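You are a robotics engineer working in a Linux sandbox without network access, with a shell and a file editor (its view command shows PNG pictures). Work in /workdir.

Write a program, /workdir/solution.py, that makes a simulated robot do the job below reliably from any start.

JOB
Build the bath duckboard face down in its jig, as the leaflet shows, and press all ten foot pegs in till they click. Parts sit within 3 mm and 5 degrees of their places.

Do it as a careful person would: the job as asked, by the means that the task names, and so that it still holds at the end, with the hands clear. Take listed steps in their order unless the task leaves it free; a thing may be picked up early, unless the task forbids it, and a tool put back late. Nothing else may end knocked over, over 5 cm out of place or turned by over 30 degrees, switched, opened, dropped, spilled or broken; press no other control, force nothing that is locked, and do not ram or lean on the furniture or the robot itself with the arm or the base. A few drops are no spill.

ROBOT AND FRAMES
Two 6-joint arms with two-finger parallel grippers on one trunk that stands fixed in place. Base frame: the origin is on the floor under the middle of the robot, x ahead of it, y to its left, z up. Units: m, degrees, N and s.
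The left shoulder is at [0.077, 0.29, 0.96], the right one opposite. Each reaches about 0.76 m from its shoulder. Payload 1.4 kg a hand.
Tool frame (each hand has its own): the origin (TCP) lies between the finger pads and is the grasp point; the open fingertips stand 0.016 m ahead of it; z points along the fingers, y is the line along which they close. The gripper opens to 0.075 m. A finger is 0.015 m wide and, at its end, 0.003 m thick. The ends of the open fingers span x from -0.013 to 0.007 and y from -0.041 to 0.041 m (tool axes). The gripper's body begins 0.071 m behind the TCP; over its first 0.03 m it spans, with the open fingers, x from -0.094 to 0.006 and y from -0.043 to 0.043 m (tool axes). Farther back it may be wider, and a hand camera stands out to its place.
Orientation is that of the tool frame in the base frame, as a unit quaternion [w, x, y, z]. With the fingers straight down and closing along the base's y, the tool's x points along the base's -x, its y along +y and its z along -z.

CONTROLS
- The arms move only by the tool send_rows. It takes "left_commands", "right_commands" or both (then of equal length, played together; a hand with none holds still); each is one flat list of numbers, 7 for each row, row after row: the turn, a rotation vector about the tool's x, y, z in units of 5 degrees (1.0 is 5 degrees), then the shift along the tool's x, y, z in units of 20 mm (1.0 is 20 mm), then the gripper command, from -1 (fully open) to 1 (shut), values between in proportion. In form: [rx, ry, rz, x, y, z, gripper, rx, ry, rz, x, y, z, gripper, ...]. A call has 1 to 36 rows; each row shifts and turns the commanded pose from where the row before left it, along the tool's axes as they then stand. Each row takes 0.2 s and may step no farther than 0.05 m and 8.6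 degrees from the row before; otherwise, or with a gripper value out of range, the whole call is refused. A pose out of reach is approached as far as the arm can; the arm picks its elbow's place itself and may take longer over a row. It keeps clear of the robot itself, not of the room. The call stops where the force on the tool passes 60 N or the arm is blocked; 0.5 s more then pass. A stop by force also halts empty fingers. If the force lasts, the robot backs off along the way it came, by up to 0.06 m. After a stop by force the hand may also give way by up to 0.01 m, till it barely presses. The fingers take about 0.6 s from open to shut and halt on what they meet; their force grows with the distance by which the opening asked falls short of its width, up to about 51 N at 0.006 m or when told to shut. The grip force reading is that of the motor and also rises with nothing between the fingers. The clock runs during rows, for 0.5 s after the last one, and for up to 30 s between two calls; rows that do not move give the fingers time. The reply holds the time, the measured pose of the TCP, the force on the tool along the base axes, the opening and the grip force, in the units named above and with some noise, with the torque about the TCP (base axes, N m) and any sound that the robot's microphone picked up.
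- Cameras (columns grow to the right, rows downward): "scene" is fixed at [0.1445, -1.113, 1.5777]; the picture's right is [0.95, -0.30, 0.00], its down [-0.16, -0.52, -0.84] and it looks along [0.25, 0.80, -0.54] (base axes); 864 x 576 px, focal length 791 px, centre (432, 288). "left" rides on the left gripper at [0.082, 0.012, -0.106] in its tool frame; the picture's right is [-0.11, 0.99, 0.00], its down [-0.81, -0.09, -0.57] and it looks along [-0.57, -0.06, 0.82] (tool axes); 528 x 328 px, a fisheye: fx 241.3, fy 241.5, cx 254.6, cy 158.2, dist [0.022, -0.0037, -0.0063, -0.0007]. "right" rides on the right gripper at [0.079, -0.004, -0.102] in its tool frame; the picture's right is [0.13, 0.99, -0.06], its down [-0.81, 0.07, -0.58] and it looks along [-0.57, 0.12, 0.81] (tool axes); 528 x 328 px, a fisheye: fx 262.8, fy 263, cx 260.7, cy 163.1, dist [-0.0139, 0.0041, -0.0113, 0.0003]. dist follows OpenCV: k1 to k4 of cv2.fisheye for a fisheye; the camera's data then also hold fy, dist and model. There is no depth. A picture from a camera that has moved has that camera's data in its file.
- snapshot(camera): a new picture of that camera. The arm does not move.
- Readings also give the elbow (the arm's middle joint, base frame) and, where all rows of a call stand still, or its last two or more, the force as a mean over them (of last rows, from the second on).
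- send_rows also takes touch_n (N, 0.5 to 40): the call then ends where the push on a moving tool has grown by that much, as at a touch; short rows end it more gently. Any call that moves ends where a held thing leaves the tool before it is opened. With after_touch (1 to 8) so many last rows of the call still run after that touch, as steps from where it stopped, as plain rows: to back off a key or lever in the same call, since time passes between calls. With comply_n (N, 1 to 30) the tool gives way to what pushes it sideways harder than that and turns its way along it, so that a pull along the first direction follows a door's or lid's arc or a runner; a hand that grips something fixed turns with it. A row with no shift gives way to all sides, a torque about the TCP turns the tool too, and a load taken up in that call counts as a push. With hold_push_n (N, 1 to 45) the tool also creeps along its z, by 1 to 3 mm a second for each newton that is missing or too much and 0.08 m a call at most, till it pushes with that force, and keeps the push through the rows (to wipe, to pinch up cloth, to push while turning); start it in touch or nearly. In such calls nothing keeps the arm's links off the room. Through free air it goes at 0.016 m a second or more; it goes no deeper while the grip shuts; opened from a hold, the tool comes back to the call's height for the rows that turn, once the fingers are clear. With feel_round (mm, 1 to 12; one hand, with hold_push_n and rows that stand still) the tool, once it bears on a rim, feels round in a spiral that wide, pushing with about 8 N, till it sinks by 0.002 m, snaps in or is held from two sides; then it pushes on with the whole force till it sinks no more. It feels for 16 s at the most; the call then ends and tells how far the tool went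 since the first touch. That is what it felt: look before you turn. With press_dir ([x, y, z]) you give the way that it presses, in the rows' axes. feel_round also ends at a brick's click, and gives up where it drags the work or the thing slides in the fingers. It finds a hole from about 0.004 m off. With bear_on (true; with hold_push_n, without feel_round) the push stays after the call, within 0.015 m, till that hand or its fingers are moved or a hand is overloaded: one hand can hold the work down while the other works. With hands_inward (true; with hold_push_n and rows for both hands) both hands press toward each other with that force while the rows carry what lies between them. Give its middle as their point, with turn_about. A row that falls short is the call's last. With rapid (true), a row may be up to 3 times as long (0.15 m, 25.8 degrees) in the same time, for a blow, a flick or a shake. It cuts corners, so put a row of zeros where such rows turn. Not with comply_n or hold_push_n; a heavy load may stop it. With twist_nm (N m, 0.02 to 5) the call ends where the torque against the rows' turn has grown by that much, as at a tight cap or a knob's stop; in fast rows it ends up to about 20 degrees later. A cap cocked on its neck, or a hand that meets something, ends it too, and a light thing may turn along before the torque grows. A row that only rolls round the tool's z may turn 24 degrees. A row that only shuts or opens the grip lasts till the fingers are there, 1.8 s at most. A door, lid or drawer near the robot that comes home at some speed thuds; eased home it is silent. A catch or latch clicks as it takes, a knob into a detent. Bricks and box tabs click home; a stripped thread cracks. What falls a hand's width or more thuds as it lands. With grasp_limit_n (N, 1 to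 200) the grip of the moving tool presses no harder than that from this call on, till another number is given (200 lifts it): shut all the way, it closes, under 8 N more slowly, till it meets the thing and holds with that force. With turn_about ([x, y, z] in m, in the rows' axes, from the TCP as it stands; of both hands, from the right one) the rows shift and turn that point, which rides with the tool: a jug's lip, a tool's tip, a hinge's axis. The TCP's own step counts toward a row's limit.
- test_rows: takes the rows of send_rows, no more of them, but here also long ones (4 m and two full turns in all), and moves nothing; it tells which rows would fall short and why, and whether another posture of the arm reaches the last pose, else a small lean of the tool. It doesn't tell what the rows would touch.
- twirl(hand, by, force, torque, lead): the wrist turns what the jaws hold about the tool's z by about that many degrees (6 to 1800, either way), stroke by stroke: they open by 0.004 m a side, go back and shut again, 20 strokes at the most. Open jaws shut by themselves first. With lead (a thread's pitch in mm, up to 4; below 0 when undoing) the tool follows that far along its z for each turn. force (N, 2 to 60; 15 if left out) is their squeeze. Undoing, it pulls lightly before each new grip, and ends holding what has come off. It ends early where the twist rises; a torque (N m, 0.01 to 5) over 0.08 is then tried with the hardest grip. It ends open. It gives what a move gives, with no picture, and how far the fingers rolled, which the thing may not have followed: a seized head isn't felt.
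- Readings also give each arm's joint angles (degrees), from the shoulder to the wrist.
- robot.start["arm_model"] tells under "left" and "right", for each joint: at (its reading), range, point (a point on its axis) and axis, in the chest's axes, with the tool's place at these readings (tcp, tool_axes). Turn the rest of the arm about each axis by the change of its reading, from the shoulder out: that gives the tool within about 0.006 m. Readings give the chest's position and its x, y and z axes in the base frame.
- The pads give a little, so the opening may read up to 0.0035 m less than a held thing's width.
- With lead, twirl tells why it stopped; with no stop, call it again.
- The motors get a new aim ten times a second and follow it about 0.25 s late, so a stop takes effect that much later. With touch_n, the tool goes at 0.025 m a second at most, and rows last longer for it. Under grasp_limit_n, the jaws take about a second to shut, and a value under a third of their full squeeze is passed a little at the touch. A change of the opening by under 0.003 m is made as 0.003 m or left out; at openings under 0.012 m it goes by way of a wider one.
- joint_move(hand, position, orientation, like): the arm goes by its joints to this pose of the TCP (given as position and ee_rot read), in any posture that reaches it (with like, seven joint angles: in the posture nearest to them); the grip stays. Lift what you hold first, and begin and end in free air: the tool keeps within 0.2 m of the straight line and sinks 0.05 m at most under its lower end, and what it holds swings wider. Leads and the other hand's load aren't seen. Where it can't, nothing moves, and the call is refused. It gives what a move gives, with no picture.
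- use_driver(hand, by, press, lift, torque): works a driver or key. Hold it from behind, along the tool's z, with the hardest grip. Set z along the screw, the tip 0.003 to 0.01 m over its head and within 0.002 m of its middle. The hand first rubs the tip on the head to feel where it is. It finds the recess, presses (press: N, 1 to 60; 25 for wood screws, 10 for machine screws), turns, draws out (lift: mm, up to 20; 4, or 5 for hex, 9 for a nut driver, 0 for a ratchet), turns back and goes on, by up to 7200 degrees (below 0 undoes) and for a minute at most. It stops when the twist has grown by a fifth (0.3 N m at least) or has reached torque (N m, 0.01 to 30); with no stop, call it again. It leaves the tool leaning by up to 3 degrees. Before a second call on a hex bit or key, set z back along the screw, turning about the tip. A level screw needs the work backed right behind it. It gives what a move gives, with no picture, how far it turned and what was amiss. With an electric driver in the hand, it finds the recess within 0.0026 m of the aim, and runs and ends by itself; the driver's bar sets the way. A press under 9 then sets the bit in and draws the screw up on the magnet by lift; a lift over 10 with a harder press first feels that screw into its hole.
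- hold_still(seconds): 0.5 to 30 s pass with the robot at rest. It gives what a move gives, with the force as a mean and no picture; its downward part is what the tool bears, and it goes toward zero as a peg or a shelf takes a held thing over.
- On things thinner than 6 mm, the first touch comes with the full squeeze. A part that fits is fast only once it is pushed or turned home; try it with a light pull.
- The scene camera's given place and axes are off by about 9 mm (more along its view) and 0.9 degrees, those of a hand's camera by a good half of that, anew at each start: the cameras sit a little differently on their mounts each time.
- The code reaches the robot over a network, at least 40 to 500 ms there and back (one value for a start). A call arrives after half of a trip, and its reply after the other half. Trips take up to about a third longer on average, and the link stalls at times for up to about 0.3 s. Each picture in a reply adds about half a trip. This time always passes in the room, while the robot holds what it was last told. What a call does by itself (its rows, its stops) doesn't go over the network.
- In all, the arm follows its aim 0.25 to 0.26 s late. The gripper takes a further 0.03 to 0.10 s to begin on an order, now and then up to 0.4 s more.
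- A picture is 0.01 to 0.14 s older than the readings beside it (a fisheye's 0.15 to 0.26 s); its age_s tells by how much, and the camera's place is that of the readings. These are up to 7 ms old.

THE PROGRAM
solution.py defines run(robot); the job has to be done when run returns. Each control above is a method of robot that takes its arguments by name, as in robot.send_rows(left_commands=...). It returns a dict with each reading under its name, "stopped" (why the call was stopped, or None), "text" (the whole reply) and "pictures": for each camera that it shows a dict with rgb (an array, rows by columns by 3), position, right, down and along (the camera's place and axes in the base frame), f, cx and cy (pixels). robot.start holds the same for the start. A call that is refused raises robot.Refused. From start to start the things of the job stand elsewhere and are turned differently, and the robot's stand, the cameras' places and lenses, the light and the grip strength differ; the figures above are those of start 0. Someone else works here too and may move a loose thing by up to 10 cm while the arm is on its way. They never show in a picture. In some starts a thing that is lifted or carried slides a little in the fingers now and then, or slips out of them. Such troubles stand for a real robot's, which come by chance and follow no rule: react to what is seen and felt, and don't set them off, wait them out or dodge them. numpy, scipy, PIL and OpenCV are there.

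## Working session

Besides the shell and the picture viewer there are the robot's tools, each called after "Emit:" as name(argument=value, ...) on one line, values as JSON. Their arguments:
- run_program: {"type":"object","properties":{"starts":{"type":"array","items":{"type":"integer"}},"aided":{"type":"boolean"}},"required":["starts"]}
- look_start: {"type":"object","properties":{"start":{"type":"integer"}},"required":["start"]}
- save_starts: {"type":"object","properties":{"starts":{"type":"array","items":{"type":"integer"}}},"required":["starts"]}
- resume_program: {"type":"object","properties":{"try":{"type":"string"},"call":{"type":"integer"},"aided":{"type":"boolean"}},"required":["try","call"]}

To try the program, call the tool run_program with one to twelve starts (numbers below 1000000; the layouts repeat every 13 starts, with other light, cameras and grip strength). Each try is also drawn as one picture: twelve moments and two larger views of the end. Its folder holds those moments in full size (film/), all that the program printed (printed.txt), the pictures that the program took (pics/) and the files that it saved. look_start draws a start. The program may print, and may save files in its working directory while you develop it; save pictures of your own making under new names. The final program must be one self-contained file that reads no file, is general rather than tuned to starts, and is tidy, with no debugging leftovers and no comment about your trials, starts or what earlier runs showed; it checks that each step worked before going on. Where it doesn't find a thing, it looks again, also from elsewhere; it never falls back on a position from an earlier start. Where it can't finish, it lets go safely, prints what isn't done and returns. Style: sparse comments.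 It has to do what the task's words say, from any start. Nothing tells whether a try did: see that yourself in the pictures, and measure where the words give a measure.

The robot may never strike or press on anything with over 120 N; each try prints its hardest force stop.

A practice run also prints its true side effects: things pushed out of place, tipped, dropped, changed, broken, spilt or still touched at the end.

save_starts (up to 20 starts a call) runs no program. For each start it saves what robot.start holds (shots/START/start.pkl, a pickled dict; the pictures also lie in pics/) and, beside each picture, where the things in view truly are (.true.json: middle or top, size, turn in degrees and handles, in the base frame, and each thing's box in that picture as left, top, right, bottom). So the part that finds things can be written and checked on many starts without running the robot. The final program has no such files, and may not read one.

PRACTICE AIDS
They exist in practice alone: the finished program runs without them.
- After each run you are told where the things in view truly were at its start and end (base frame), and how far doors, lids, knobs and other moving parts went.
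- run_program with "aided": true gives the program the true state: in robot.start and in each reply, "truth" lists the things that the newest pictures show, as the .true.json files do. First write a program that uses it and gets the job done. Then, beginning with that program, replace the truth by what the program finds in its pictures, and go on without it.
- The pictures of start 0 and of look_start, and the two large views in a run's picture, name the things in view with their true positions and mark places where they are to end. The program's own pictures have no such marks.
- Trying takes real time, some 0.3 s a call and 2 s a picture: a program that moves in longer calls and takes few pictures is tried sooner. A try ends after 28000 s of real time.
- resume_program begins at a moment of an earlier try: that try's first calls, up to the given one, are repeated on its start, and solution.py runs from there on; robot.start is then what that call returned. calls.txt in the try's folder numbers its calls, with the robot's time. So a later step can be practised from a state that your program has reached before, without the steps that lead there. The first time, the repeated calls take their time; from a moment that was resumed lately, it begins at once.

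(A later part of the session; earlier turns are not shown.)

```bash
cd /workdir && cat src/cam.py src/shapes.py src/fit.py src/find.py
```

```text
class View:
    """A picture with its lens; T is the camera's pose in the room."""

    def __init__(self, picture):
        self.rgb = cv2.GaussianBlur(np.asarray(picture["rgb"], np.float32), (0, 0), 0.6)
        self.faintest = 1 + 2 * np.percentile(np.abs(self.rgb[:, 1:] - self.rgb[:, :-1]).mean(2), 50)
        axes = np.array([picture[k] for k in ("right", "down", "along")], float).T
        self.T = pose(Rotation.from_matrix(axes).as_matrix(), picture["position"])
        self.focal = np.array([picture["f"], picture.get("fy", picture["f"])], float)
        self.centre = np.array([picture["cx"], picture["cy"]], float) - 0.5
        self.dist = np.asarray(picture["dist"], float) if picture.get("model") == "fisheye" else None
        self.usable = np.zeros(self.rgb.shape[:2], np.float32)
        self.usable[3:-3, 3:-3] = 1
        if self.dist is not None:
            v, u = np.indices(self.usable.shape)
            self.usable[np.hypot(u - u.mean(), v - v.mean()) > 0.95 * u.mean()] = 0

    def bend(self, angle):
        a2, k = angle * angle, self.dist
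        return angle * (1 + a2 * (k[0] + a2 * (k[1] + a2 * (k[2] + a2 * k[3]))))

    def project(self, points):
        local = apply(inv(self.T), points)
        if self.dist is None:
            return local[..., :2] / np.maximum(local[..., 2:], 0.02) * self.focal + self.centre
        radius = np.maximum(np.hypot(local[..., 0], local[..., 1]), 1e-9)
        angle = np.arctan2(radius, local[..., 2])
        bent = self.bend(np.minimum(angle, 1.25)) + np.maximum(angle - 1.25, 0)
        return local[..., :2] * (bent / radius)[..., None] * self.focal + self.centre

    def on_level(self, points, z):
        """Where the sight lines through points meet a level."""
        rays = points - self.T[:3, 3]
        return self.T[:3, 3] + rays * (z - self.T[2, 3]) / rays[..., 2:]

    def without(self, lumps, grow=3):
        """The same view with the outlines of some convex point sets ruled out."""
        other = copy.copy(self)
        other.usable = self.usable.copy()
        for lump in lumps:
            lump = lump[apply(inv(self.T), lump)[:, 2] > 0.005]
            if len(lump) > 2:
                hull = cv2.convexHull(np.int32(np.round(self.project(lump))))
                cv2.fillConvexPoly(other.usable, hull, 0)
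                cv2.polylines(other.usable, [hull], True, 0, 2 * grow)
        return other


def sample(image, uv):
    uv = np.asarray(uv, np.float32)
    if uv.ndim == 2:
        return sample(image, uv[None])[0] if len(uv) else np.zeros((0,) + image.shape[2:])
    return cv2.remap(image, uv, None, cv2.INTER_LINEAR)


DARK, BRIGHT, ANY = 1, -1, 0
CORNERS = np.mgrid[-1:2:2, -1:2:2, -1:2:2].reshape(3, -1).T
PLATE, MAT = 0.010, 0.008
PITCH, SPAN = 0.042, 0.065
SLAT, BATTEN, BLOCK = (0.24, 0.032, 0.014), (0.224, 0.024, 0.018), (0.173, 0.126, 0.025)
NOTCH, BORE = 0.004, 0.00345
HEAD_R, HEAD_H, SHANK_R, PEG_L = 0.0085, 0.010, 0.003, 0.032
HEAD = -HEAD_H / 2 * UP
SLAT_HOLES = np.array([[-SPAN, 0, 0], [SPAN, 0, 0]])
BATTEN_HOLES = np.array([[k * PITCH, 0, 0] for k in range(-2, 3)])
BLOCK_HOLES = np.array([[(k // 3 - 1.5) * 0.048, (1 - k % 3) * 0.048, 0] for k in range(10)])


class Shape:
    """Edge samples of a rigid thing, and the boxes it is made of. Its origin is the middle of its top."""

    def __init__(self, scale=1.0):
        self.scale, self.rows, self.boxes = scale, [], []

    def edge(self, a, b, faces, outward, kind, gap):
        length = norm(b - a)
        count = max(1, int(length / gap))
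        margin = min(0.0025, 0.4 * length) / length
        for t in (np.linspace(margin, 1 - margin, count) if count > 1 else [0.5]):
            self.rows.append(np.concatenate([a + t * (b - a), (b - a) / length, *faces, outward, [kind]]))

    def box(self, centre, size, kind, gap, top_only=False):
        centre, half, axes = np.asarray(centre, float), np.asarray(size) / 2, np.eye(3)
        self.boxes.append(np.r_[centre, half])
        for k, i, j in ((0, 1, 2), (1, 0, 2), (2, 0, 1)):
            for a, b in itertools.product((-axes[i], axes[i]), (-axes[j], axes[j])):
                middle, along = centre + half * (a + b), half[k] * axes[k]
                if not top_only:
                    self.edge(middle - along, middle + along, (a, b), a + b, kind, gap)
                elif b[2] > 0:
                    self.edge(middle - along, middle + along, (UP, -UP), a, kind, gap)

    def holes(self, centres, count):
        for centre, angle in itertools.product(centres, np.arange(count) * 2 * np.pi / count):
            out = heading(angle)
            self.rows.append(np.concatenate([centre + BORE * out, heading(angle + np.pi / 2), UP, -UP, out, [DARK]]))

    def done(self):
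        self.rows, self.boxes = np.array(self.rows), np.reshape(self.boxes, (-1, 6)) * self.scale
        self.rows[:, :3] *= self.scale
        return self

    def outline(self, eye):
        """Points, tangents, outward directions and kinds of the edges that an eye sees."""
        point, tangent, a, b, outward, kind = np.split(self.rows, [3, 6, 9, 12, 15], axis=1)
        sight = eye - point
        keep = (sight * a).sum(1) * (sight * b).sum(1) < 0
        keep[keep] = ~self.hides(eye, point[keep], -1e-4)
        return point[keep], tangent[keep], outward[keep], kind[keep, 0]

    def hides(self, eye, points, grow):
        rays = points - eye
        rays = np.where(np.abs(rays) < 1e-9, 1e-9, rays)[:, None]
        middle, half = (self.boxes[:, :3] - eye) / rays, (self.boxes[:, 3:] + grow) / np.abs(rays)
        enter, leave = (middle - half).max(2), (middle + half).min(2)
        return ((enter < leave) & (enter > 0) & (enter < 1)).any(1)

    def distance(self, points):
        beyond = np.abs(points[..., None, :] - self.boxes[:, :3]) - self.boxes[:, 3:]
        return (norm(np.maximum(beyond, 0), axis=-1) + np.minimum(beyond.max(-1), 0)).min(-1)


class PegShape(Shape):
    """A round head, and below it a shank with a ball end."""

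    def __init__(self, scale):
        super().__init__(scale)
        self.boxes = scale * np.array([[0, 0, -HEAD_H / 2, 0.9 * HEAD_R, 0.9 * HEAD_R, HEAD_H / 2],
                                       [0, 0, -PEG_L / 2, SHANK_R, SHANK_R, PEG_L / 2]])

    def outline(self, eye):
        eye, rows = eye / self.scale, []
        across, ball = unit(np.cross(UP, eye) + 1e-9), (SHANK_R - PEG_L) * UP
        for z, face in ((0, 1), (-HEAD_H, -1)):
            for out in map(heading, np.arange(28) * np.pi / 14):
                point = HEAD_R * out + z * UP
                behind_shank = face < 0 and eye[2] < z and abs(point @ across) < SHANK_R + 0.001
                if (eye - point) @ out * face * (eye[2] - z) < 0 and not behind_shank:
                    rows.append([*point, -out[1], out[0], 0, *(out + face * UP), DARK])
        for out in (across, -across):
            rows += [[*(HEAD_R * out - z * UP), *UP, *out, DARK] for z in np.linspace(0.2, 0.8, 4) * HEAD_H]
            for z in np.linspace(-HEAD_H - 0.003, ball[2], 9):
                point = SHANK_R * out + z * UP
                rows.append([*point, *UP, *out, ANY])
        onward = unit(np.cross(across, eye - ball))
        for angle in np.linspace(0.15, 0.85, 6) * np.pi:
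            out = np.cos(angle) * across + np.sin(angle) * onward
            rows.append([*(ball + SHANK_R * out), *(np.cos(angle) * onward - np.sin(angle) * across), *out, ANY])
        point, tangent, outward, kind = np.split(np.array(rows), [3, 6, 9], axis=1)
        crossing = point + (eye - point) * (-HEAD_H - point[:, 2:]) / (eye[2] - point[:, 2:] + 1e-9)
        keep = (kind[:, 0] == DARK) | (eye[2] < -HEAD_H) | (np.hypot(*crossing.T[:2]) > HEAD_R + 0.001)
        return point[keep] * self.scale, tangent[keep], outward[keep], kind[keep, 0]


def jig_shape(scale):
    shape = Shape(scale)
    shape.box([0, 0, -PLATE / 2], [0.2682, 0.2382, PLATE], BRIGHT, 0.014, top_only=True)
    for end in (-1, 1):
        shape.box([end * 0.125, 0, 0.00265], [0.0079, 0.1992, 0.0053], DARK, 0.012)
        for k in range(6):
            shape.box([end * 0.105, (k - 2.5) * PITCH, 0.00265], [0.0193, 0.0083, 0.0053], DARK, 0.0056)
        for side, pair in itertools.product((-1, 1), (-1, 1)):
            shape.box([end * SPAN + pair * 0.0165, side * 0.108, 0.0103], [0.0075, 0.009, 0.0206], DARK, 0.0044)
    return shape.done()


def drilled_shape(scale, size, holes):
    shape = Shape(scale)
    shape.box([0, 0, -size[2] / 2], size, ANY, 0.01, top_only=True)
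    shape.holes(holes, 16 if len(holes) < 3 else 10)
    return shape.done()


def finger_shape(width):
    shape = Shape()
    front = np.array([[7, -0.3, 16], [7, 2.8, 16], [7, 7.6, -10.9], [7, 19.0, -38.2]]) / 1000
    back = np.array([[-4.2, -0.4, 16], [-63.9, 2.95, -50]]) / 1000
    for mirror in np.array([[1, 1, 1], [1, -1, 1]]):
        for (a, b), outward, gap in ((front[:2], UP, 0.003), (front[1:3], [0, 1, 0], 0.0025),
                                     (front[2:], [0, 1, 0], 0.0028), (back, [0, -1, 0], 0.007)):
            a, b = ([a, b] + np.array([0, width / 2, 0])) * mirror
            shape.edge(a, b, (UP, -UP), outward * mirror, DARK, gap)
    return shape.done()


def hand_lumps(width):
    """The fingers and the gripper's body as convex point sets in the tool frame."""
    levels = [(0.016, -0.005, 0.003), (-0.011, -0.030, 0.0078), (-0.052, -0.068, 0.025), (-0.066, -0.085, 0.025)]
    rings = [np.array([[x, width / 2 + y, z] for x in np.linspace(0.007, back, 4) for y in (0, thick)])
             for z, back, thick in levels]
    lumps = [np.r_[a, b] * [1, side, 1] for a, b in zip(rings, rings[1:]) for side in (-1, 1)]
    return lumps + [np.mgrid[-0.094:0.007:4j, -0.055:0.055:5j, -0.11:-0.062:2j].reshape(3, -1).T]


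Fit = collections.namedtuple("Fit", "T step information support count")


def trace(view, shape, T, others=()):
    """The edge samples that a view should show: points, pixels, outward normals and kinds."""
    eye = view.T[:3, 3]
    point, tangent, outward, kind = shape.outline(apply(inv(T), eye))
    uv, ahead, beside = view.project(apply(T, np.stack([point, point + 1e-4 * tangent, point + 1e-4 * outward])))
    normal = unit(ahead - uv + 1e-12)[:, ::-1] * [1, -1]
    normal *= np.sign((normal * (beside - uv)).sum(1))[:, None]
    keep = sample(view.usable, uv) > 0.99
    for other in others:
        if keep.any():
            back = inv(other.T)
            keep[keep] = ~other.shape.hides(apply(back, eye), apply(back @ T, point[keep]), [0.0005, 0.0005, -0.001])
    return point[keep], uv[keep], normal[keep], kind[keep]


def edge_offsets(view, uv, normal, kind, reach):
    """How far along each normal the picture has an edge of that kind, and whether it has one."""
    steps = np.arange(-reach - 1, reach + 1.01, 0.5)
    line = uv[:, None] + normal[:, None] * steps[:, None]
    profile = sample(view.rgb, line)
    slope, steps = profile[:, 2:] - profile[:, :-2], steps[2:-2]
    slope = np.where(kind[:, None] == ANY, np.sqrt((slope ** 2).mean(2)), kind[:, None] * slope.mean(2))
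    before, here, after = slope[:, :-2], slope[:, 1:-1], slope[:, 2:]
    peak = (here >= after) & (here > before) & (here > view.faintest) & (sample(view.usable, line[:, 2:-2]) > 0.5)
    best = np.arange(len(uv)), (peak * here * np.exp(-(steps / reach) ** 2)).argmax(1)
    curve = np.minimum(before[best] - 2 * here[best] + after[best], -1e-6)
    return (steps[best[1]] + 0.25 * (before[best] - after[best]) / curve) * peak[best], peak[best]


def covariance(spread):
    spread = np.asarray(spread, float)
    return spread if spread.ndim == 2 else np.diag((spread * ([DEG] * 3 + [0.001] * 3)) ** 2)


def fit(view, shape, T, spread, others=(), reaches=(5, 4, 3, 2, 2), step=np.zeros(6)):
    """Moves a shape onto its edges in a view; spread is the doubt about T (degrees and mm, own axes)."""
    prior = inv(covariance(spread))
    for reach in reaches:
        point, uv, normal, kind = trace(view, shape, T @ nudge(step), others)
        if len(point) < 8:
            return Fit(T, np.zeros(6), np.zeros((6, 6)), 0.0, 0)
        offset, found = edge_offsets(view, uv, normal, kind, reach)
        turned = point @ rot(step[:3]).T
        moved = view.project(apply(T, turned + step[3:] + 1e-5 * np.eye(3)[:, None]))
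        slope = ((moved - uv) * normal).sum(2).T / 1e-5
        J, change = np.c_[np.cross(turned, slope), slope], np.zeros(6)
        for width in (0.6, 0.4, 0.25, 0.25):
            weight = found / (1 + ((offset - J @ change) / (width * reach)) ** 2) ** 2 / 0.7 ** 2
            information = (J.T * weight) @ J
            change = np.linalg.solve(information + prior, (J.T * weight) @ offset - prior @ step)
        step = step + change
    agree = found & (np.abs(offset - J @ change) < 0.9)
    return Fit(T @ nudge(step), step, information, agree.mean(), int(agree.sum()))


def search(view, shape, T, spread, others=(), count=1500):
    """Like fit, for a pose that may be many pixels off."""
    soft = cv2.GaussianBlur(np.log(view.rgb.mean(2) + 10), (0, 0), 1.8)
    slope = np.dstack([cv2.Sobel(soft, cv2.CV_32F, 1, 0), cv2.Sobel(soft, cv2.CV_32F, 0, 1)])
    slope *= (view.usable / (norm(slope, axis=2) + 0.4))[..., None]
    point, _, normal, kind = trace(view, shape, T, others)
    if len(point) < 8:
        return fit(view, shape, T, spread, others)
    rng = np.random.default_rng(0)
    some = rng.permutation(len(point))[:120]
    root = np.linalg.cholesky(covariance(spread))

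    def scores(steps):
        moved = point[some] @ Rotation.from_rotvec(-steps[:, :3]).as_matrix() + steps[:, None, 3:]
        match = (sample(slope, view.project(apply(T, moved))) * normal[some]).sum(2)
        return np.where(kind[some] == ANY, np.abs(match), kind[some] * match).mean(1)

    steps = 1.2 * rng.normal(size=(count, 6)) @ root.T
    fits = [fit(view, shape, T, spread, others)]
    for step in steps[np.argsort(-scores(steps))[:4]]:
        for shrink in (0.3, 0.15):
            near = step + shrink * np.r_[np.zeros((1, 6)), rng.normal(size=(150, 6))] @ root.T
            step = near[scores(near).argmax()]
        fits.append(fit(view, shape, T, spread, others, step=step))
    return max(fits, key=lambda found: found.count * found.support)


def from_above(view, z, cell):
    """The work area redrawn from above: its points, colours and where the view shows it."""
    points = np.stack(np.meshgrid(np.arange(0.15, 0.85, cell), np.arange(-0.65, 0.8, cell), [z], indexing="ij"), -1)[:, :, 0]
    uv = view.project(points)
    return points, sample(view.rgb, uv), sample(view.usable, uv) > 0.99


def peaks(score, size, floor):
    cells = np.argwhere((score == ndimage.maximum_filter(score, size)) & (score > floor))
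    return tuple(cells[np.argsort(-score[tuple(cells.T)])].T)


def darkness(rgb, shown, size):
    """By what share each cell is darker than what lies round it."""
    grey = rgb[..., :2].mean(2) + 10
    ground = cv2.morphologyEx(grey, cv2.MORPH_CLOSE, cv2.getStructuringElement(cv2.MORPH_ELLIPSE, (size, size)))
    return (1 - grey / ground) * shown


def match_marks(view, z, dark, clear, period, keep=4):
    """Poses at which the dark points fall on dark marks and the clear points do not."""
    cell = 0.003
    points, rgb, shown = from_above(view, z, cell)
    marks = cv2.GaussianBlur(np.minimum(darkness(rgb, shown, 9), 0.4), (0, 0), 0.8)
    found = []
    for yaw in np.arange(0, period, 2.5 * DEG):
        kernel = np.zeros((121, 121), np.float32)
        for spots, weight in ((dark, 1), (clear, -1)):
            np.add.at(kernel, tuple(np.int32(np.round(spots @ about(2, yaw).T / cell + 60)).T[:2]), weight / len(spots))
        score = cv2.filter2D(marks, -1, kernel, borderType=cv2.BORDER_CONSTANT)
        best = np.unravel_index(score.argmax(), score.shape)
        found.append((score[best], pose(about(2, yaw), points[best])))
    return [T for _, T in sorted(found, key=lambda entry: -entry[0])[:keep]]


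def find_jig(view, level, scale):
    fits = []
    for size in (scale - 0.02, scale + 0.02):
        shape = jig_shape(size)
        grid = np.mgrid[-0.128:0.129:0.004, -0.112:0.113:0.004, 0.003:0.004].reshape(3, -1).T * size
        gap = (np.abs(grid[:, None] - shape.boxes[1:, :3]) - shape.boxes[1:, 3:]).max(2).min(1)
        for T in match_marks(view, level + PLATE * size, grid[gap < 0], grid[(gap > 0.005) & (gap < 0.03)], np.pi, 2):
            fits.append(search(view, shape, T, [1.5, 1.5, 2, 6, 6, 6], count=500))
    return max(fits, key=lambda found: found.count * found.support)


def find_block(view, level, scale):
    shape, holes = drilled_shape(scale, BLOCK, []), BLOCK_HOLES * scale
    between = (holes[:, None] + 0.018 * np.array([heading(k * np.pi / 4) for k in range(8)])).reshape(-1, 3)
    fits = [search(view, shape, T @ shift([step, 0, 0]), [0.7, 0.7, 3, 5, 5, 4], count=300)
            for T in match_marks(view, level + BLOCK[2], holes, between, 2 * np.pi, 6) for step in (-0.046, 0, 0.046)]
    return max(fits, key=lambda found: found.count * found.support)


def dark_spots(view, z):
    """Where a view has small round marks that may be holes."""
    points, rgb, shown = from_above(view, z, 0.0015)
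    grey = cv2.GaussianBlur(rgb[..., 0], (0, 0), 1.0) + 10
    ring = cv2.circle(np.zeros((13, 13), np.uint8), (6, 6), 5, 1)
    score = (1 - grey / cv2.erode(grey, ring)) * cv2.erode(np.uint8(shown), ring)
    return points[peaks(score, 7, 0.15)][:80]


def find_bars(view, shape, span, z):
    """Poses of all slats or battens in a view, from pairs of holes that lie span apart."""
    fits = []
    spots = dark_spots(view, z)
    for a, b in itertools.combinations(spots, 2):
        if abs(norm(b - a) / span - 1) < 0.07:
            T = pose(about(2, np.arctan2(*(b - a)[1::-1])), (a + b) / 2)
            found = fit(view, shape, T, [3, 1.5, 1.5, 4, 4, 5], reaches=(3, 2, 2))
            if found.support > 0.6 and found.count > 0.4 * len(shape.rows):
                fits.append(found)
    kept = []
    for found in sorted(fits, key=lambda found: -found.count):
        axis = apply(found.T, np.linspace(-0.1, 0.1, 21)[:, None] * [1, 0, 0])
        if all(shape.distance(apply(inv(other.T), axis) * [1, 1, 0]).min() > 0.004 for other in kept):
            kept.append(found)
    return kept


def round_heads(view, z):
    """Where a view has dark round things of the size of a peg's head."""
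    cell = 0.0015
    points, rgb, shown = from_above(view, z, cell)
    green = cv2.GaussianBlur(np.log(rgb[..., 1] + 10), (0, 0), 1.0)
    slope = np.array(np.gradient(green))
    slope *= shown / (norm(slope, axis=0) + 0.015)
    outward = np.mgrid[-8:9, -8:9] * cell
    radius = norm(outward, axis=0) + 1e-9
    ring = np.exp(-((radius - HEAD_R) / 0.0012) ** 2)
    score = sum(cv2.filter2D(part, -1, axis / radius * ring / ring.sum()) for part, axis in zip(slope, outward))
    return points[peaks(score * shown, 7, 0.45)][:60]


def pale_shanks(view, z):
    """Middles and directions of short pale bars with something dark at an end."""
    cell = 0.0015
    points, rgb, shown = from_above(view, z, cell)
    blue, grey = (cv2.GaussianBlur(np.log(channel + 10), (0, 0), 0.8) for channel in (rgb[..., 2], rgb.mean(2)))
    cells = np.argwhere(cv2.morphologyEx(blue, cv2.MORPH_TOPHAT, np.ones((7, 7), np.uint8)) * shown > 0.15)[:20000]
    score, yaws = np.zeros(shown.shape), np.zeros(shown.shape)
    for yaw in np.arange(36 * bool(len(cells))) * 10 * DEG:
        def at(image, spots):
            offsets = np.array(spots) * 0.001 / cell @ about(2, yaw)[:2, :2].T
            return sample(image, (cells + offsets[:, None])[..., ::-1])
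        along = [(-6, 0), (0, 0), (6, 0)]
        beside = np.sort(at(blue, [(-4, 7), (5, 7), (-4, -7), (5, -7), (16, 0)]), 0)[-3:].mean(0)
        head = at(grey, [(-15, 0), (-15, 4), (-15, -4)]).mean(0)
        here = np.minimum(at(blue, along).min(0) - beside, at(grey, along).min(0) - head - 0.2)
        better = here > score[tuple(cells.T)]
        score[tuple(cells[better].T)], yaws[tuple(cells[better].T)] = here[better], yaw
    best = peaks(score, 9, 0.15)
    return list(zip(points[best], yaws[best]))[:60]


def resting(view, point, height, things, floor):
    """Where the sight line through a point is that high over the floor, or over a top that it meets."""
    spots = [(view.on_level(point, thing.place[2] + height), thing) for thing in things if thing.kind != "peg"]
    return [view.on_level(point, floor + height)] + [
        spot for spot, thing in spots if thing.shape.distance(apply(inv(thing.T), spot - height * UP)) < 0.003]


def lying(head, yaw, scale):
    """Pose of a peg on its side, with its head at a point and its tip toward a heading."""
    return pose(about(2, yaw) @ about(1, -np.pi / 2), head - scale * HEAD_H / 2 * heading(yaw))


def stance(T):
    """1 for an upright peg, 0 for a lying one and -1 for one on its head."""
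    return int(T[2, 2] / 0.8)


def peg_merit(view, shape, found, things):
    """How well a fitted peg shows: its edges, an evenly dark head and a pale shank."""
    eye = view.T[:3, 3]

    def shades(points):
        hidden = [thing.shape.hides(apply(inv(thing.T), eye), apply(inv(thing.T), points), 0.0005) for thing in things]
        uv = view.project(points)
        return np.log(sample(view.rgb, uv)[(sample(view.usable, uv) > 0.99) & ~np.any(hidden, 0)].mean(1) + 10)

    if found.count < 18:
        return 0.0
    middle, way = apply(found.T, HEAD), stance(found.T)
    across = unit(np.cross(middle - eye, view.T[:3, 0]))
    circle = about(2, np.arange(12) * 30 * DEG)[:, :2, 0] @ [across, np.cross(unit(middle - eye), across)]
    head = shades(middle + np.r_[0.0055 * circle, 0.003 * circle])
    ground = shades(middle + 0.0125 * circle + 0.02 * unit(eye - middle))
    shank = shades(apply(found.T, np.outer([-0.028, -0.024, -0.02], UP) * shape.scale))
    if len(head) < 12 or len(ground) < 5:
        return 0.0
    dark = np.percentile(head, 85 if way >= 0 else 35)
    pale = 1.0 if way > 0 else np.median(shank) - dark if len(shank) else 0.0
    contrast = np.percentile(ground, 80) - dark + 0.3 * (way == 0)
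    return found.support * min(pale / 0.45, contrast / 0.35, 1) - 0.1 * (way < 0)


def find_pegs(view, shape, level, block, things, mouths):
    """Fits of the pegs that stand in a hole or at the block, lie about or stand on their heads."""
    s = shape.scale
    guesses = [(shift(mouth + (HEAD_H + 0.007) * UP), [3, 3, 0.1, 1.2, 1.2, 5]) for mouth in mouths]
    for point, yaw in pale_shanks(view, level + 0.008):
        for middle, way in itertools.product(resting(view, point, s * HEAD_R, things, level - MAT / 3), (yaw, yaw + np.pi)):
            guesses.append((lying(middle - 0.016 * s * heading(way), way, s), [8, 6, 0.1, 3, 3, 3]))
    for top in round_heads(view, level + 0.004 + s * (PEG_L - HEAD_H / 2)) - s * HEAD:
        if block.shape.distance(apply(inv(block.T), top) * [1, 1, 0]) < 0.008:
            guesses.append((shift(top), [2, 2, 0.1, 3, 3, 1]))
    for point in round_heads(view, level + 0.01):
        for middle in resting(view, point, s * HEAD_H / 2, things, level - MAT / 3):
            guesses.append((pose(about(0, np.pi), middle + s * HEAD), [2, 2, 0.1, 3, 3, 3]))
    rated, kept = [], []
    for T, spread in guesses:
        near = [thing for thing in things if thing.kind != "peg" and thing.shape.distance(apply(inv(thing.T), T[:3, 3])) < 0.08]
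        found = fit(view, shape, T, spread, near, (4, 3, 2))
        if peg_merit(view, shape, found, near) > 0.4:
            found = search(view, shape, T, spread, near, 200)
            rated.append((peg_merit(view, shape, found, near), found._replace(information=found.information + inv(covariance(spread)))))
    for merit, found in sorted(rated, key=lambda entry: -entry[0] ** 2 * entry[1].count):
        if merit > 0.72 and not any(same_peg(view, found.T, other.T) for other in kept):
            kept.append(found._replace(support=merit))
    return kept


def same_peg(view, first, second):
    """Whether two poses of a peg cover each other in a view."""
    a, b = (view.on_level(apply(T, [HEAD] if stance(T) else [HEAD, 4 * HEAD]), first[2, 3]) for T in (first, second))
    return norm(a[0] - b[0]) < 0.012 or norm(a[:, None] - b, axis=2).min() < 0.005
```

```bash
cd /workdir && cat sm.py ed.py n.sh; ls runs/023_start12; cat runs/023_start12/printed.txt | tail -30
```

```text
# sm.py RUN START... : compact story of each try
import sys,re,glob
for s in sys.argv[2:]:
    out=[];tries=miss=0;push=None
    for l in open(glob.glob(f'runs/{sys.argv[1]}_start{s}')[0]+'/notes.txt'):
        w=l.split()
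        if len(w)<4 or not re.match(r'c\d+$',w[0]): out.append(l.strip()[:100]); continue
        k=w[3]; nums=lambda: [float(x) for x in re.findall(r'-?\d+\.?\d*',' '.join(w[4:]))]
        if k=='plan': out.append(f"\n {w[0]} {w[2]} {w[4][0]}{w[5]}{w[6][0]} {w[7]}" if not out or 'FAIL' in out[-1] else f"| {w[0]} {w[4][0]}{w[5]}{w[6][0]} {float(w[7]):.0f}"); miss=0
        elif k=='miss': miss+=1
        elif k=='LEFT': out.append(f"m{miss} z{nums()[5]:.1f}")
        elif k=='HOP': out.append(f"\n {w[0]} {w[2]} {w[4]}{w[8][0]} t{float(w[10]):.0f} l{float(w[12]):.0f} o{float(w[14]):.0f}>{w[15]}"); tries=0
        elif k=='closed' and len(w)==5: out.append(f"w{float(w[4]):.0f}")
        elif k=='try': tries+=1
        elif k=='push':
            if w[4]=='12': out.append(f"x{tries}"); first=None
            if w[-1]=='1': first=w[4]
            push=w[4]
        elif k=='eased': out.append(f"snap{first} z{nums()[2]:.1f}")
        elif k in('FAILED','STOP','MOVED','RESTLESS'): out.append(k+' '+' '.join(w[4:])[:50])
    t=' '.join(out); t=re.sub(r'(z-?\d+\.\d|w\d+) \n',r'\1 |',t)
    print('==',s,t)
def sub(f,a,b):
    f='/workdir/src/'+f+'.py'; s=open(f).read(); assert s.count(a)==1,(f,s.count(a),a); open(f,'w').write(s.replace(a,b))
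def between(f,a,b,new):
    f='/workdir/src/'+f+'.py'; s=open(f).read(); assert s.count(a)==1,(f,s.count(a),a); i=s.index(a); j=s.index(b,i+len(a)) if b else len(s); open(f,'w').write(s[:i]+new+s[j:])
#!/bin/bash
# n.sh START : notes of the latest run of that start
cat $(ls -d /workdir/runs/*_start$1 /workdir/runs/*_start$1_* 2>/dev/null | sort | tail -1)/notes.txt
batten.pkl
calls.txt
film
film.png
kept.pkl
notes.txt
peg1.pkl
peg10.pkl
peg2.pkl
peg3.pkl
peg4.pkl
peg5.pkl
peg6.pkl
peg7.pkl
peg8.pkl
peg9.pkl
pics
printed.txt
slat.pkl
solution.py
The duckboard is built, and all ten pegs have clicked.
```

```bash
cd /workdir && python sm.py 023 12; grep -n "CHECKPOINT" runs/023_start12/notes.txt
```

```text
== 12 
 c45 p16 s0l 0.17 | c56 s0r 2 FAILED it is not where it was 48.90 
 c67 p20 s0l 0.18 | c78 s0r 2 m3 z-0.7 | c97 s1l 4 m3 z-0.2 | c114 s1r 4 | c120 s2l 1 m2 z-0.2 | c135 s3l 1 m2 z-0.0 | c158 s4l 0 m2 z-1.2 | c175 b1l 1 STOP stopped in row 13 (left hand): the held thing left FAILED stopped in row 13 (left hand): the held thing left 
 c190 p57 b0r 0.75 m2 z0.7 | c209 b1r 2 STOP stopped in row 8 (right hand): the held thing left FAILED stopped in row 8 (right hand): the held thing left 
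 c221 p67 b1r 1.98 m10 z0.2 | c255 b1l 0 
 c282 p92 Ur t20 l0 o32>1 w14 x1 snap20 z-1.2 | c302 p95 Ur t20 l0 o32>2 w14 x2 snap20 z0.5 | c326 p98 Ur t20 l0 o32>3 w14 x4 snap24 z0.9 | c355 p101 Ur t20 l0 o32>4 w14 x5 snap20 z0.4 | c391 p105 Ur t25 l0 o32>5 w14 x4 snap12 z-0.6 | c421 p108 Ur t30 l0 o32>0 w14 x1 snap16 z0.3 | c440 p111 Lr t-29 l16 o32>9 w14 x2 snapNone z2.8 FAILED the peg did not click 29.70 
 c475 p115 Ul t40 l0 o32>9 w15 x0 snapNone z0.7 FAILED the peg did not click 29.70 
 c496 p117 Ul t35 l0 o32>9 w15 x0 snap16 z0.6 | c507 p118 Lr t20 l0 o32>lay-by w14 | c524 p120 Ll t-35 l0 o32>7 w14 x2 snap24 z-0.6 | c549 p123 Lr t20 l0 o32>lay-by w14 | c565 p125 Ll t-35 l0 o32>6 w14 x2 snap16 z1.0 | c623 p143 Lr t15 l0 o32>lay-by w14 | c636 p145 Lr t-35 l0 o32>8 w14 x1 snap20 z-0.7
152:c175 t608 p54 CHECKPOINT slat
248:c264 t848 p84 CHECKPOINT batten
302:c302 t977 p95 CHECKPOINT peg1
329:c326 t1045 p98 CHECKPOINT peg2
359:c355 t1122 p101 CHECKPOINT peg3
397:c391 t1213 p105 CHECKPOINT peg4
427:c421 t1291 p108 CHECKPOINT peg5
452:c440 t1348 p111 CHECKPOINT peg6
519:c507 t1540 p118 CHECKPOINT peg7
559:c549 t1678 p123 CHECKPOINT peg8
597:c588 t1809 p128 CHECKPOINT peg9
667:c655 t2044 p148 CHECKPOINT peg10
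```

```bash
cd /workdir && sed -n 152,250p runs/023_start12/notes.txt | cut -c1-190
```

```text
c175 t608 p54 CHECKPOINT slat
c175 t608 p54 plan batten 1 left 1.48 0 tilt 35.00 along -0.02 roll 0.00
c178 t619 p54   jig left 0.76 75 [0.10 -0.06 -0.05 1.0 -0.01 0.09] 0.89
c178 t619 p55   refit batten 0.96 89 [-0.99 0.45 0.36 -2.7 -2.9 4.4]
c180 t623 p55   jig left 0.74 77 [0.05 0.01 0.01 0.58 -0.06 -0.15] 0.79
c180 t623 p56   refit batten 0.95 80 [0.01 0.17 0.03 -0.32 0.22 0.01]
c181 t628 p56 at grasp [0.28 -0.22 -0.13 -4.0 -1.9 -4.0] open 33.02
c182 t630 p56 closed 21.60 23.02
c184 t636 p56 SAID stopped in row 13 (left hand): the held thing left the tool; the commanded pose is now the measured one
c184 t636 p56 STOP stopped in row 13 (left hand): the held thing left the tool; the commanded pose is now the measured one
c184 t636 p56 FAILED stopped in row 13 (left hand): the held thing left the tool; the commanded pose is now the measured one 0.00
c190 t651 p56   jig scene 0.73 183 [-0.01 0.02 -0.01 -0.09 -0.21 -0.13] 0.40
c190 t651 p57 found batten [454.8 -191.4 752.7] -15.56 1.00
c190 t651 p57 found batten [533.9 -18.5 781.6] 155.26 0.77
c190 t651 p57 plan batten 0 right 0.75 0 tilt 25.00 along 0.00 roll 0.00
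c193 t664 p57   jig right 0.47 32 [-0.08 -0.06 -0.21 -0.65 -1.1 -1.1] 2.54
c193 t664 p58   refit batten 0.86 80 [0.10 1.4 -2.1 0.25 -2.1 -1.4]
c195 t668 p58   jig right 0.45 29 [-0.04 0.06 -0.11 -0.88 -0.57 0.13] 0.49
c195 t668 p59   refit batten 0.87 82 [0.83 0.51 -0.12 -0.59 -0.34 -0.39]
c197 t672 p59   jig right 0.47 28 [0.07 0.09 -0.14 -1.3 -0.42 -0.45] 0.90
c197 t672 p60   refit batten 0.88 83 [0.11 -0.07 -0.06 -0.09 0.33 -0.58]
c198 t677 p60 at grasp [0.39 0.18 -0.51 4.0 -2.0 1.6] open 41.00
c199 t679 p60 closed 21.90 23.00
c202 t687 p60   jig right 0.78 69 [-0.09 0.19 -0.09 -0.85 -0.26 -0.06] 0.81
c202 t687 p61   refit batten 0.88 65 [0.04 -0.04 -0.14 0.61 1.2 0.16]
c204 t691 p61   jig right 0.83 62 [-0.05 0.05 -0.15 -0.87 -0.94 0.32] 2.18
c204 t691 p62   refit batten 0.91 67 [0.00 -0.01 -0.01 0.06 0.01 0.03]
c204 t691 p62 miss [0.07 -0.11 0.20 1.3 -1.0 10.0]
c206 t696 p62   jig right 0.91 59 [0.04 0.00 0.06 0.78 1.0 -0.69] 3.13
c206 t696 p63   refit batten 0.86 63 [-0.00 -0.14 0.13 0.02 -0.01 0.02]
c206 t696 p63 miss [-0.09 0.44 0.13 -2.6 -0.17 0.18]
c209 t701 p63   jig right 0.81 69 [0.02 0.18 0.15 -0.09 0.77 -0.23] 1.19
c209 t701 p64   refit batten 0.93 86 [-0.07 -0.13 0.02 -2.5 -0.10 0.67]
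c209 t701 p64 LEFT [-0.07 -0.13 0.02 -2.5 -0.10 0.67]
c209 t701 p64 plan batten 1 right 1.99 0 tilt 40.00 along -0.02 roll 0.00
c211 t708 p64   jig right 0.66 66 [-0.17 0.06 -0.21 -1.1 -2.7 0.62] 3.11
c211 t708 p65   refit batten 0.98 94 [-0.55 0.55 0.52 -2.0 -4.0 4.0]
c213 t712 p65   jig right 0.67 56 [0.01 0.03 0.17 1.1 1.00 0.39] 4.08
c213 t712 p66   refit batten 0.98 96 [-0.21 -0.06 0.02 0.01 0.30 0.03]
c214 t717 p66 at grasp [-0.06 -0.05 0.09 -0.03 0.93 1.1] open 41.00
c215 t719 p66 closed 21.90 23.00
c216 t722 p66 SAID stopped in row 8 (right hand): the held thing left the tool; the commanded pose is now the measured one
c216 t722 p66 STOP stopped in row 8 (right hand): the held thing left the tool; the commanded pose is now the measured one
c216 t722 p66 FAILED stopped in row 8 (right hand): the held thing left the tool; the commanded pose is now the measured one 0.00
c221 t734 p66   jig scene 0.77 181 [0.00 0.01 -0.00 -0.07 -0.05 -0.12] 0.12
c221 t734 p67 found batten [451.4 -190.4 752.8] -14.60 1.00
c221 t734 p67 plan batten 1 right 1.98 0 tilt 40.00 along -0.02 roll 0.00
c224 t746 p67   jig right 0.71 66 [-0.11 0.02 -0.02 0.37 -0.65 0.77] 0.60
c224 t746 p68   refit batten 0.96 90 [-0.56 0.50 0.44 -2.3 -3.7 4.2]
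c226 t750 p68   jig right 0.66 68 [-0.02 0.05 -0.10 -0.62 -0.73 0.08] 1.37
c226 t750 p69   refit batten 0.99 97 [-0.45 0.15 0.04 0.33 -0.24 -0.19]
c227 t755 p69 at grasp [0.24 0.17 0.11 -0.80 -0.19 0.47] open 41.00
c228 t757 p69 closed 21.60 23.00
c232 t769 p69   jig right 0.82 40 [0.03 0.16 -0.05 -1.2 0.18 -1.00] 1.33
c232 t769 p70   refit batten 0.95 71 [-0.11 -0.10 -0.17 -0.08 0.64 0.35]
c234 t773 p70   jig right 0.56 35 [0.10 -0.00 0.01 -0.05 0.23 -0.56] 0.50
c234 t773 p71   refit batten 0.89 67 [0.00 -0.24 0.05 0.20 0.01 0.00]
c234 t773 p71 miss [0.05 -0.33 -0.11 2.0 -0.32 13.6]
c236 t777 p71   jig right 0.53 36 [0.04 -0.03 0.01 0.16 0.40 -0.31] 0.26
c236 t777 p72   refit batten 0.89 67 [-0.00 -0.14 0.03 -0.05 -0.01 -0.01]
c236 t777 p72 miss [0.13 -0.37 -0.20 1.1 0.16 11.2]
c238 t782 p72   jig right 0.58 25 [0.06 0.02 0.06 0.58 1.5 -0.96] 2.49
c238 t782 p73   refit batten 0.89 67 [0.02 0.85 0.08 0.02 0.03 -0.04]
c238 t782 p73 miss [0.45 -0.21 -0.10 4.7 0.60 3.4]
c240 t786 p73   jig right 0.67 30 [0.17 -0.06 0.05 0.29 1.4 -1.5] 2.82
c240 t786 p74   refit batten 0.80 60 [0.02 1.4 0.03 -0.05 -0.00 -0.23]
c240 t786 p74 miss [0.28 -0.10 -0.17 0.23 0.19 3.0]
c242 t790 p74   jig right 0.67 32 [0.02 0.05 0.08 0.03 1.2 -1.0] 1.80
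c242 t790 p75   refit batten 0.92 69 [-0.01 0.52 -0.04 0.03 0.01 -0.18]
c242 t790 p75 miss [0.34 -0.25 0.11 -0.16 0.40 3.3]
c244 t794 p75   jig right 0.72 34 [0.21 -0.06 0.07 0.22 1.4 -1.3] 2.15
c244 t794 p76   refit batten 0.85 64 [-0.02 0.33 0.01 0.19 -0.02 -0.11]
c244 t794 p76 miss [0.47 -0.33 -0.03 1.4 0.18 3.6]
c246 t798 p76   jig right 0.69 33 [0.13 -0.01 0.07 0.26 1.7 -1.2] 2.20
c246 t798 p77   refit batten 0.95 70 [0.02 0.46 0.04 -0.03 0.09 -0.17]
c246 t798 p77 miss [0.38 -0.18 0.06 -0.31 0.53 3.3]
c248 t802 p77   jig right 0.63 31 [0.05 -0.03 -0.03 -0.61 0.59 -0.28] 0.64
c248 t802 p78   refit batten 0.91 68 [-0.03 -0.20 0.05 -0.06 0.00 0.03]
c248 t802 p78 miss [-0.22 0.01 0.00 -0.83 -0.99 7.6]
c250 t807 p78   jig right 0.67 30 [0.15 -0.04 0.04 0.20 1.5 -1.2] 1.83
c250 t807 p79   refit batten 0.89 66 [0.03 0.31 0.01 -0.10 0.04 -0.09]
c250 t807 p79 miss [0.36 -0.42 0.05 3.7 0.42 3.8]
c252 t811 p79   jig right 0.67 33 [0.11 0.06 -0.03 -0.55 1.1 -1.4] 1.91
c252 t811 p80   refit batten 0.92 67 [-0.00 0.26 -0.05 0.08 -0.10 -0.01]
c252 t811 p80 miss [0.02 -0.19 -0.17 -2.3 -0.44 -0.95]
c255 t816 p80   jig right 0.63 40 [-0.12 -0.16 0.02 0.76 -1.9 0.19] 1.90
c255 t816 p81   refit batten 0.95 89 [0.19 -0.18 0.00 -3.2 -0.33 0.20]
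c255 t816 p81 LEFT [-0.19 0.18 0.00 3.2 0.33 0.20]
c255 t816 p81 plan batten 1 left 0.29 0 tilt 15.00 along -0.00 roll 0.00
c259 t834 p81   jig left 0.78 52 [0.01 -0.11 -0.01 0.85 0.23 0.36] 0.75
c259 t834 p82   refit batten 1.00 83 [-1.1 0.12 -0.12 2.3 0.09 -0.55]
c261 t838 p82   jig left 0.85 50 [0.03 0.11 -0.05 -0.84 0.29 0.15] 1.36
c261 t838 p83   refit batten 1.00 74 [0.26 0.02 -0.09 -0.49 -0.08 0.37]
c264 t848 p83   jig left 0.82 110 [-0.04 0.11 -0.02 -0.98 0.58 0.26] 1.03
c264 t848 p84   refit batten 0.90 72 [0.02 0.02 -0.17 3.4 -0.59 -0.09]
c264 t848 p84   refit batten 0.98 59 [0.01 -0.01 0.01 0.58 0.09 -0.00]
c264 t848 p84 CHECKPOINT batten
c268 t866 p84   jig right 0.67 8 [0.19 0.01 0.13 0.32 2.4 -0.29] 1.18
c268 t866 p85   refit block 0.71 40 [0.00 0.01 -0.35 -3.6 2.8 0.13]
```

View /workdir/runs/023_start12/film.png

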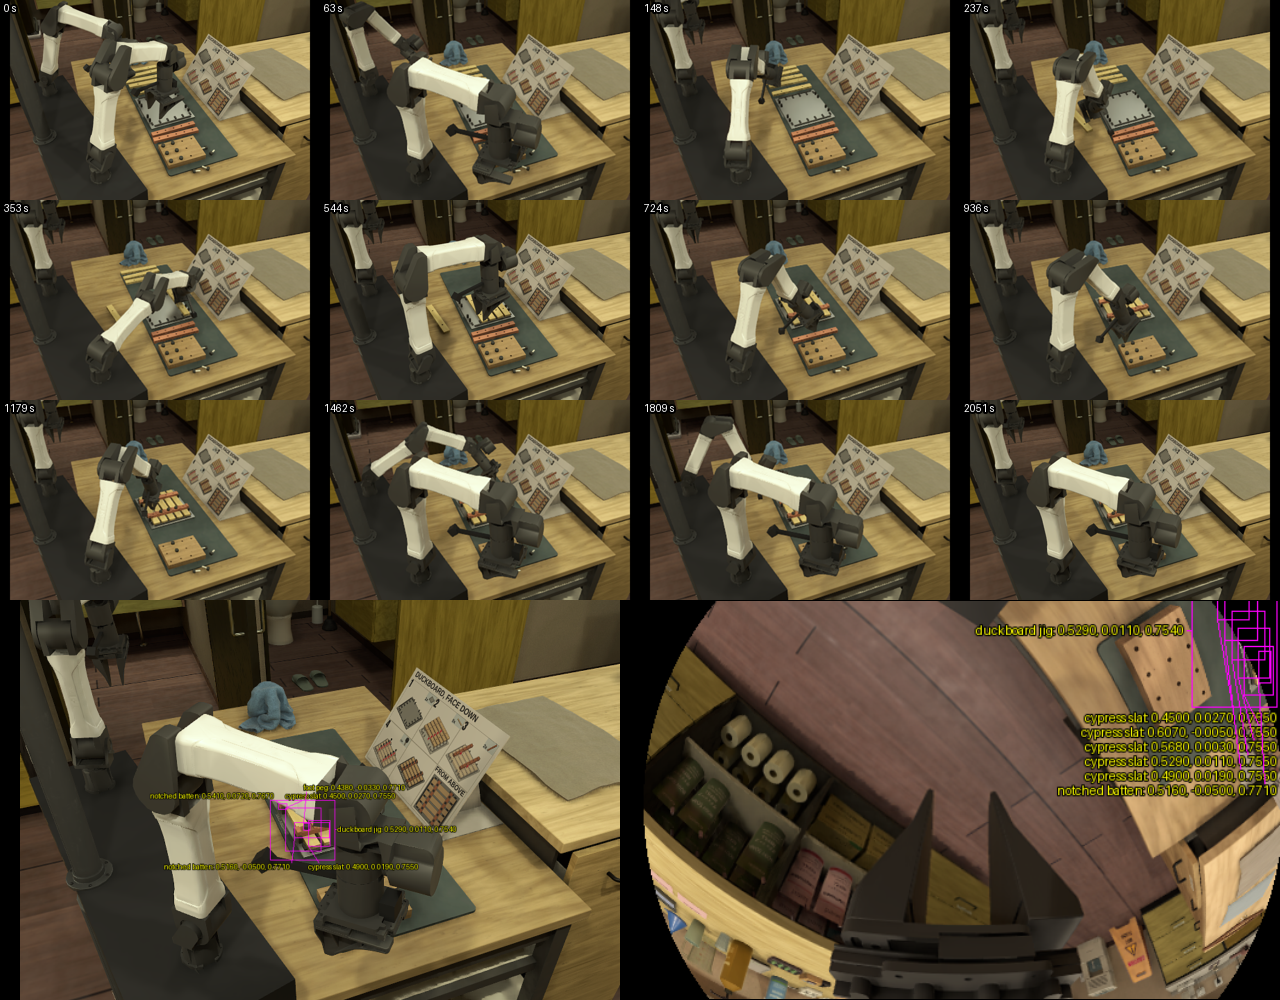

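```bash
cd /workdir && ls runs/023_start12/film runs/023_start12/pics | head -40; ls runs/023_start12/pics | wc -l; cat show.py; tail -5 runs/023_start12/calls.txt; sed -n 600,670p runs/023_start12/notes.txt | cut -c1-150
```

```text
runs/023_start12/film:
00_0s.png
01_63s.png
02_148s.png
03_237s.png
04_353s.png
05_544s.png
06_724s.png
07_936s.png
08_1179s.png
09_1462s.png
10_1809s.png
11_2051s.png

runs/023_start12/pics:
000_left.json
000_left.png
000_right.json
000_right.png
000_scene.json
000_scene.png
005_scene.json
005_scene.png
006_scene.json
006_scene.png
011_left.json
011_left.png
014_left.json
014_left.png
016_left.json
016_left.png
020_left.json
020_left.png
024_left.json
024_left.png
028_left.json
028_left.png
031_left.json
031_left.png
037_right.json
304
# show.py START|RUNDIR cols zoom [c(rop)|r(aw)|-] pic numbers...
from dev import *
K=kept(sys.argv[1]); z=float(sys.argv[3]); o=sys.argv[4]; ims=[]
for a in sys.argv[5:]:
  for i in (range(int(a.split(':')[0]),min(len(K),int(a.split(':')[1])+1)) if ':' in a else [int(a)]):
    v,th,s=K[i][:3]; im=draw(v,[] if 'r' in o else [(shape_of(k,s),T) for k,T in th],z)
    if v.dist is None: im=cv2.resize(im,None,fx=.57,fy=.57,interpolation=cv2.INTER_AREA)
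    if 'c' in o: im=im[int(80*z):int(240*z),int(165*z):int(355*z)]
    im=im.copy(); cv2.putText(im,str(i),(4,20),0,.7,(0,255,0),2); ims.append(im)
mont(ims,'v/a.png',int(sys.argv[2]))
652 2038.1 s send_rows
653 2040.3 s send_rows
654 2041.7 s send_rows
655 2043.5 s send_rows
656 2050.9 s send_rows
c593 t1829 p129   jig right 0.00 0 [0.00 0.00 0.00 0.00 0.00 0.00] 0.00
c593 t1829 p130   refit block 0.84 37 [0.00 -0.00 -0.14 0.74 -2.2 -0.03]
c595 t1835 p130   jig right 0.00 0 [0.00 0.00 0.00 0.00 0.00 0.00] 0.00
c595 t1835 p131   refit block 0.69 40 [0.02 -0.05 0.19 0.57 -0.09 -0.12]
c597 t1841 p131   jig right 0.67 61 [0.16 -0.03 0.06 0.48 1.6 0.05] 0.75
c597 t1841 p132   refit block 0.78 35 [-0.00 0.00 -0.10 -0.12 1.4 -0.10]
c599 t1848 p132   jig right 0.68 67 [0.13 -0.03 0.01 0.27 0.89 0.23] 0.42
c599 t1848 p133   refit block 0.84 37 [-0.00 0.02 0.02 0.49 0.28 -0.08]
c599 t1848 p133 found peg L [206.0 -656.1 742.8] [-0.94 0.35 0.02] 0.75 42
c601 t1857 p133   jig right 0.00 0 [0.00 0.00 0.00 0.00 0.00 0.00] 0.00
c601 t1857 p134   refit block 0.00 0 [0.00 0.00 0.00 0.00 0.00 0.00]
c603 t1863 p134   jig scene 0.77 146 [-0.01 0.06 0.07 0.00 -0.40 0.02] 1.24
c605 t1873 p135   jig scene 0.74 80 [-0.02 0.01 0.02 0.04 -0.09 0.07] 0.20
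c609 t1890 p136   jig left 0.85 129 [0.01 -0.01 0.02 0.14 -0.14 0.04] 0.03
c609 t1890 p137   refit block 0.00 0 [0.00 0.00 0.00 0.00 0.00 0.00]
c611 t1897 p137   jig left 0.00 0 [0.00 0.00 0.00 0.00 0.00 0.00] 0.00
c611 t1897 p138   refit block 0.00 0 [0.00 0.00 0.00 0.00 0.00 0.00]
c613 t1902 p138   jig left 0.00 0 [0.00 0.00 0.00 0.00 0.00 0.00] 0.00
c613 t1902 p139   refit block 0.00 0 [0.00 0.00 0.00 0.00 0.00 0.00]
c617 t1919 p139   jig right 0.86 106 [-0.08 -0.10 0.16 0.90 0.24 0.42] 0.65
c617 t1919 p140   refit block 1.00 24 [-0.00 0.00 0.08 0.09 -0.55 0.01]
c617 t1919 p140 found peg L [804.3 -25.3 745.1] [-0.48 -0.88 -0.00] 0.78 47
c619 t1927 p140   jig right 0.84 59 [-0.13 -0.12 -0.06 1.1 -0.60 0.47] 1.17
c619 t1927 p141   refit block 0.00 0 [0.00 0.00 0.00 0.00 0.00 0.00]
c621 t1935 p141   jig right 0.83 10 [0.00 0.06 0.01 -0.49 0.11 -0.55] 0.13
c621 t1935 p142   refit block 0.71 39 [-0.00 -0.01 0.23 0.28 1.8 -0.01]
c621 t1935 p142 found peg L [514.2 -327.2 745.5] [-0.96 0.29 -0.04] 0.75 58
c623 t1941 p142   jig right 0.00 0 [0.00 0.00 0.00 0.00 0.00 0.00] 0.00
c623 t1941 p143   refit block 0.67 39 [-0.03 0.05 -0.27 -1.2 -0.30 0.20]
c623 t1941 p143 found peg L [513.3 -328.4 744.6] [-0.94 0.33 0.02] 0.72 47
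c623 t1941 p143 routes [10.2]
c623 t1941 p143 HOP L [518.0 -330.1 744.5] right tilt 15.00 lean 0.00 open 32.00 lay-by
c625 t1955 p143   jig right 0.72 23 [-0.03 -0.04 -0.01 0.25 -0.26 0.39] 0.09
c625 t1955 p144   refit peg 0.74 31 [0.16 0.62 -0.00 1.7 -0.28 0.92]
c627 t1962 p144 at grasp [0.13 0.25 0.16 -1.1 0.83 -0.81] dz 1.07
c628 t1964 p144 closed 14.30
c628 t1964 p144 hold [1.5 0.00 10.1] 105.58
c629 t1966 p144 put 0.03 tilt 15.58 lean 0.00 q [43.6 28.6 126.8 11.8 11.8 -44.2]
c631 t1976 p144 laid [1.4 3.0 -0.31] [291.4 -77.3 739.4] [-0.00 -1.00 0.01]
c636 t1986 p144   jig right 0.68 67 [-0.12 0.08 -0.03 -0.49 -0.78 0.12] 0.61
c636 t1986 p145   refit block 0.00 0 [0.00 0.00 0.00 0.00 0.00 0.00]
c636 t1986 p145 found peg L [291.1 -77.6 742.0] [-0.02 -1.00 -0.09] 0.91 51
c636 t1986 p145 routes [5.3]
c636 t1986 p145 HOP L [291.2 -72.6 742.5] right tilt -35.00 lean 0.00 open 32.00 8
c638 t2003 p145   jig right 0.67 62 [0.03 0.34 -0.01 -1.7 0.25 -0.15] 2.32
c638 t2003 p146   refit peg 0.93 56 [1.2 -4.5 0.00 -1.5 -0.59 0.77]
c640 t2010 p146 at grasp [-0.41 0.45 -0.20 0.57 0.39 0.71] dz -0.26
c641 t2012 p146 closed 14.00
c641 t2012 p146 hold [5.4 0.00 13.4] 53.66
c642 t2014 p146 put 0.00 tilt 53.66 lean 0.00 q [37.6 57.0 77.5 -9.7 -9.9 9.0]
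c644 t2022 p146   jig right 0.88 14 [-0.05 -0.01 0.11 0.51 0.16 0.19] 0.27
c644 t2022 p147   refit peg 0.88 37 [0.35 2.3 -0.00 0.49 -0.10 -0.79]
c644 t2022 p147   refit batten 0.90 35 [0.04 -0.00 0.05 -0.31 -0.10 -0.19]
c644 t2022 p147 hold [5.9 -0.07 14.1] 55.93
c644 t2022 p147 put 0.01 tilt 55.93 lean 0.00 q [39.0 56.8 79.1 -12.7 -15.6 12.1]
c646 t2026 p147   jig right 0.93 13 [-0.00 0.05 -0.06 -0.49 -0.15 -0.04] 0.14
c646 t2026 p148   refit peg 0.83 34 [0.21 -0.24 0.00 0.01 0.12 -0.04]
c646 t2026 p148   refit batten 0.97 37 [0.01 -0.01 -0.00 0.19 -0.42 -0.06]
c646 t2026 p148 hold [5.9 0.06 14.1] 55.69
c647 t2029 p148 try [0.00 0.00] [1.0 0.00] above [-0.83 -0.30 7.9] landed [-2.0 -0.66 -7.1]
c648 t2031 p148 deeper [-3.1 0.19 -11.4]
c649 t2033 p148 push 12 [-4.1 -2.4 -0.02] [-1.4 -2.0 10.5] 0
c650 t2034 p148 push 16 [-3.5 -1.8 -4.5] [-7.3 -4.8 16.4] 0
c651 t2036 p148 SAID heard: snap
c651 t2036 p148 push 20 [-4.0 -1.4 -10.9] [-5.9 -4.6 19.4] 1
c652 t2038 p148 push 24 [-5.2 -2.2 -13.7] [-5.7 -4.4 20.4] 2
c653 t2040 p148 eased [-0.40 -1.5 -0.71]
c655 t2044 p148 CHECKPOINT peg10
c656 t2051 p148 real 3578.91 cpu 234.89
```

```bash
cd /workdir && python show.py 023_start12 2 1.6 r 84 136 140 95
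```

```text
(no output)
```

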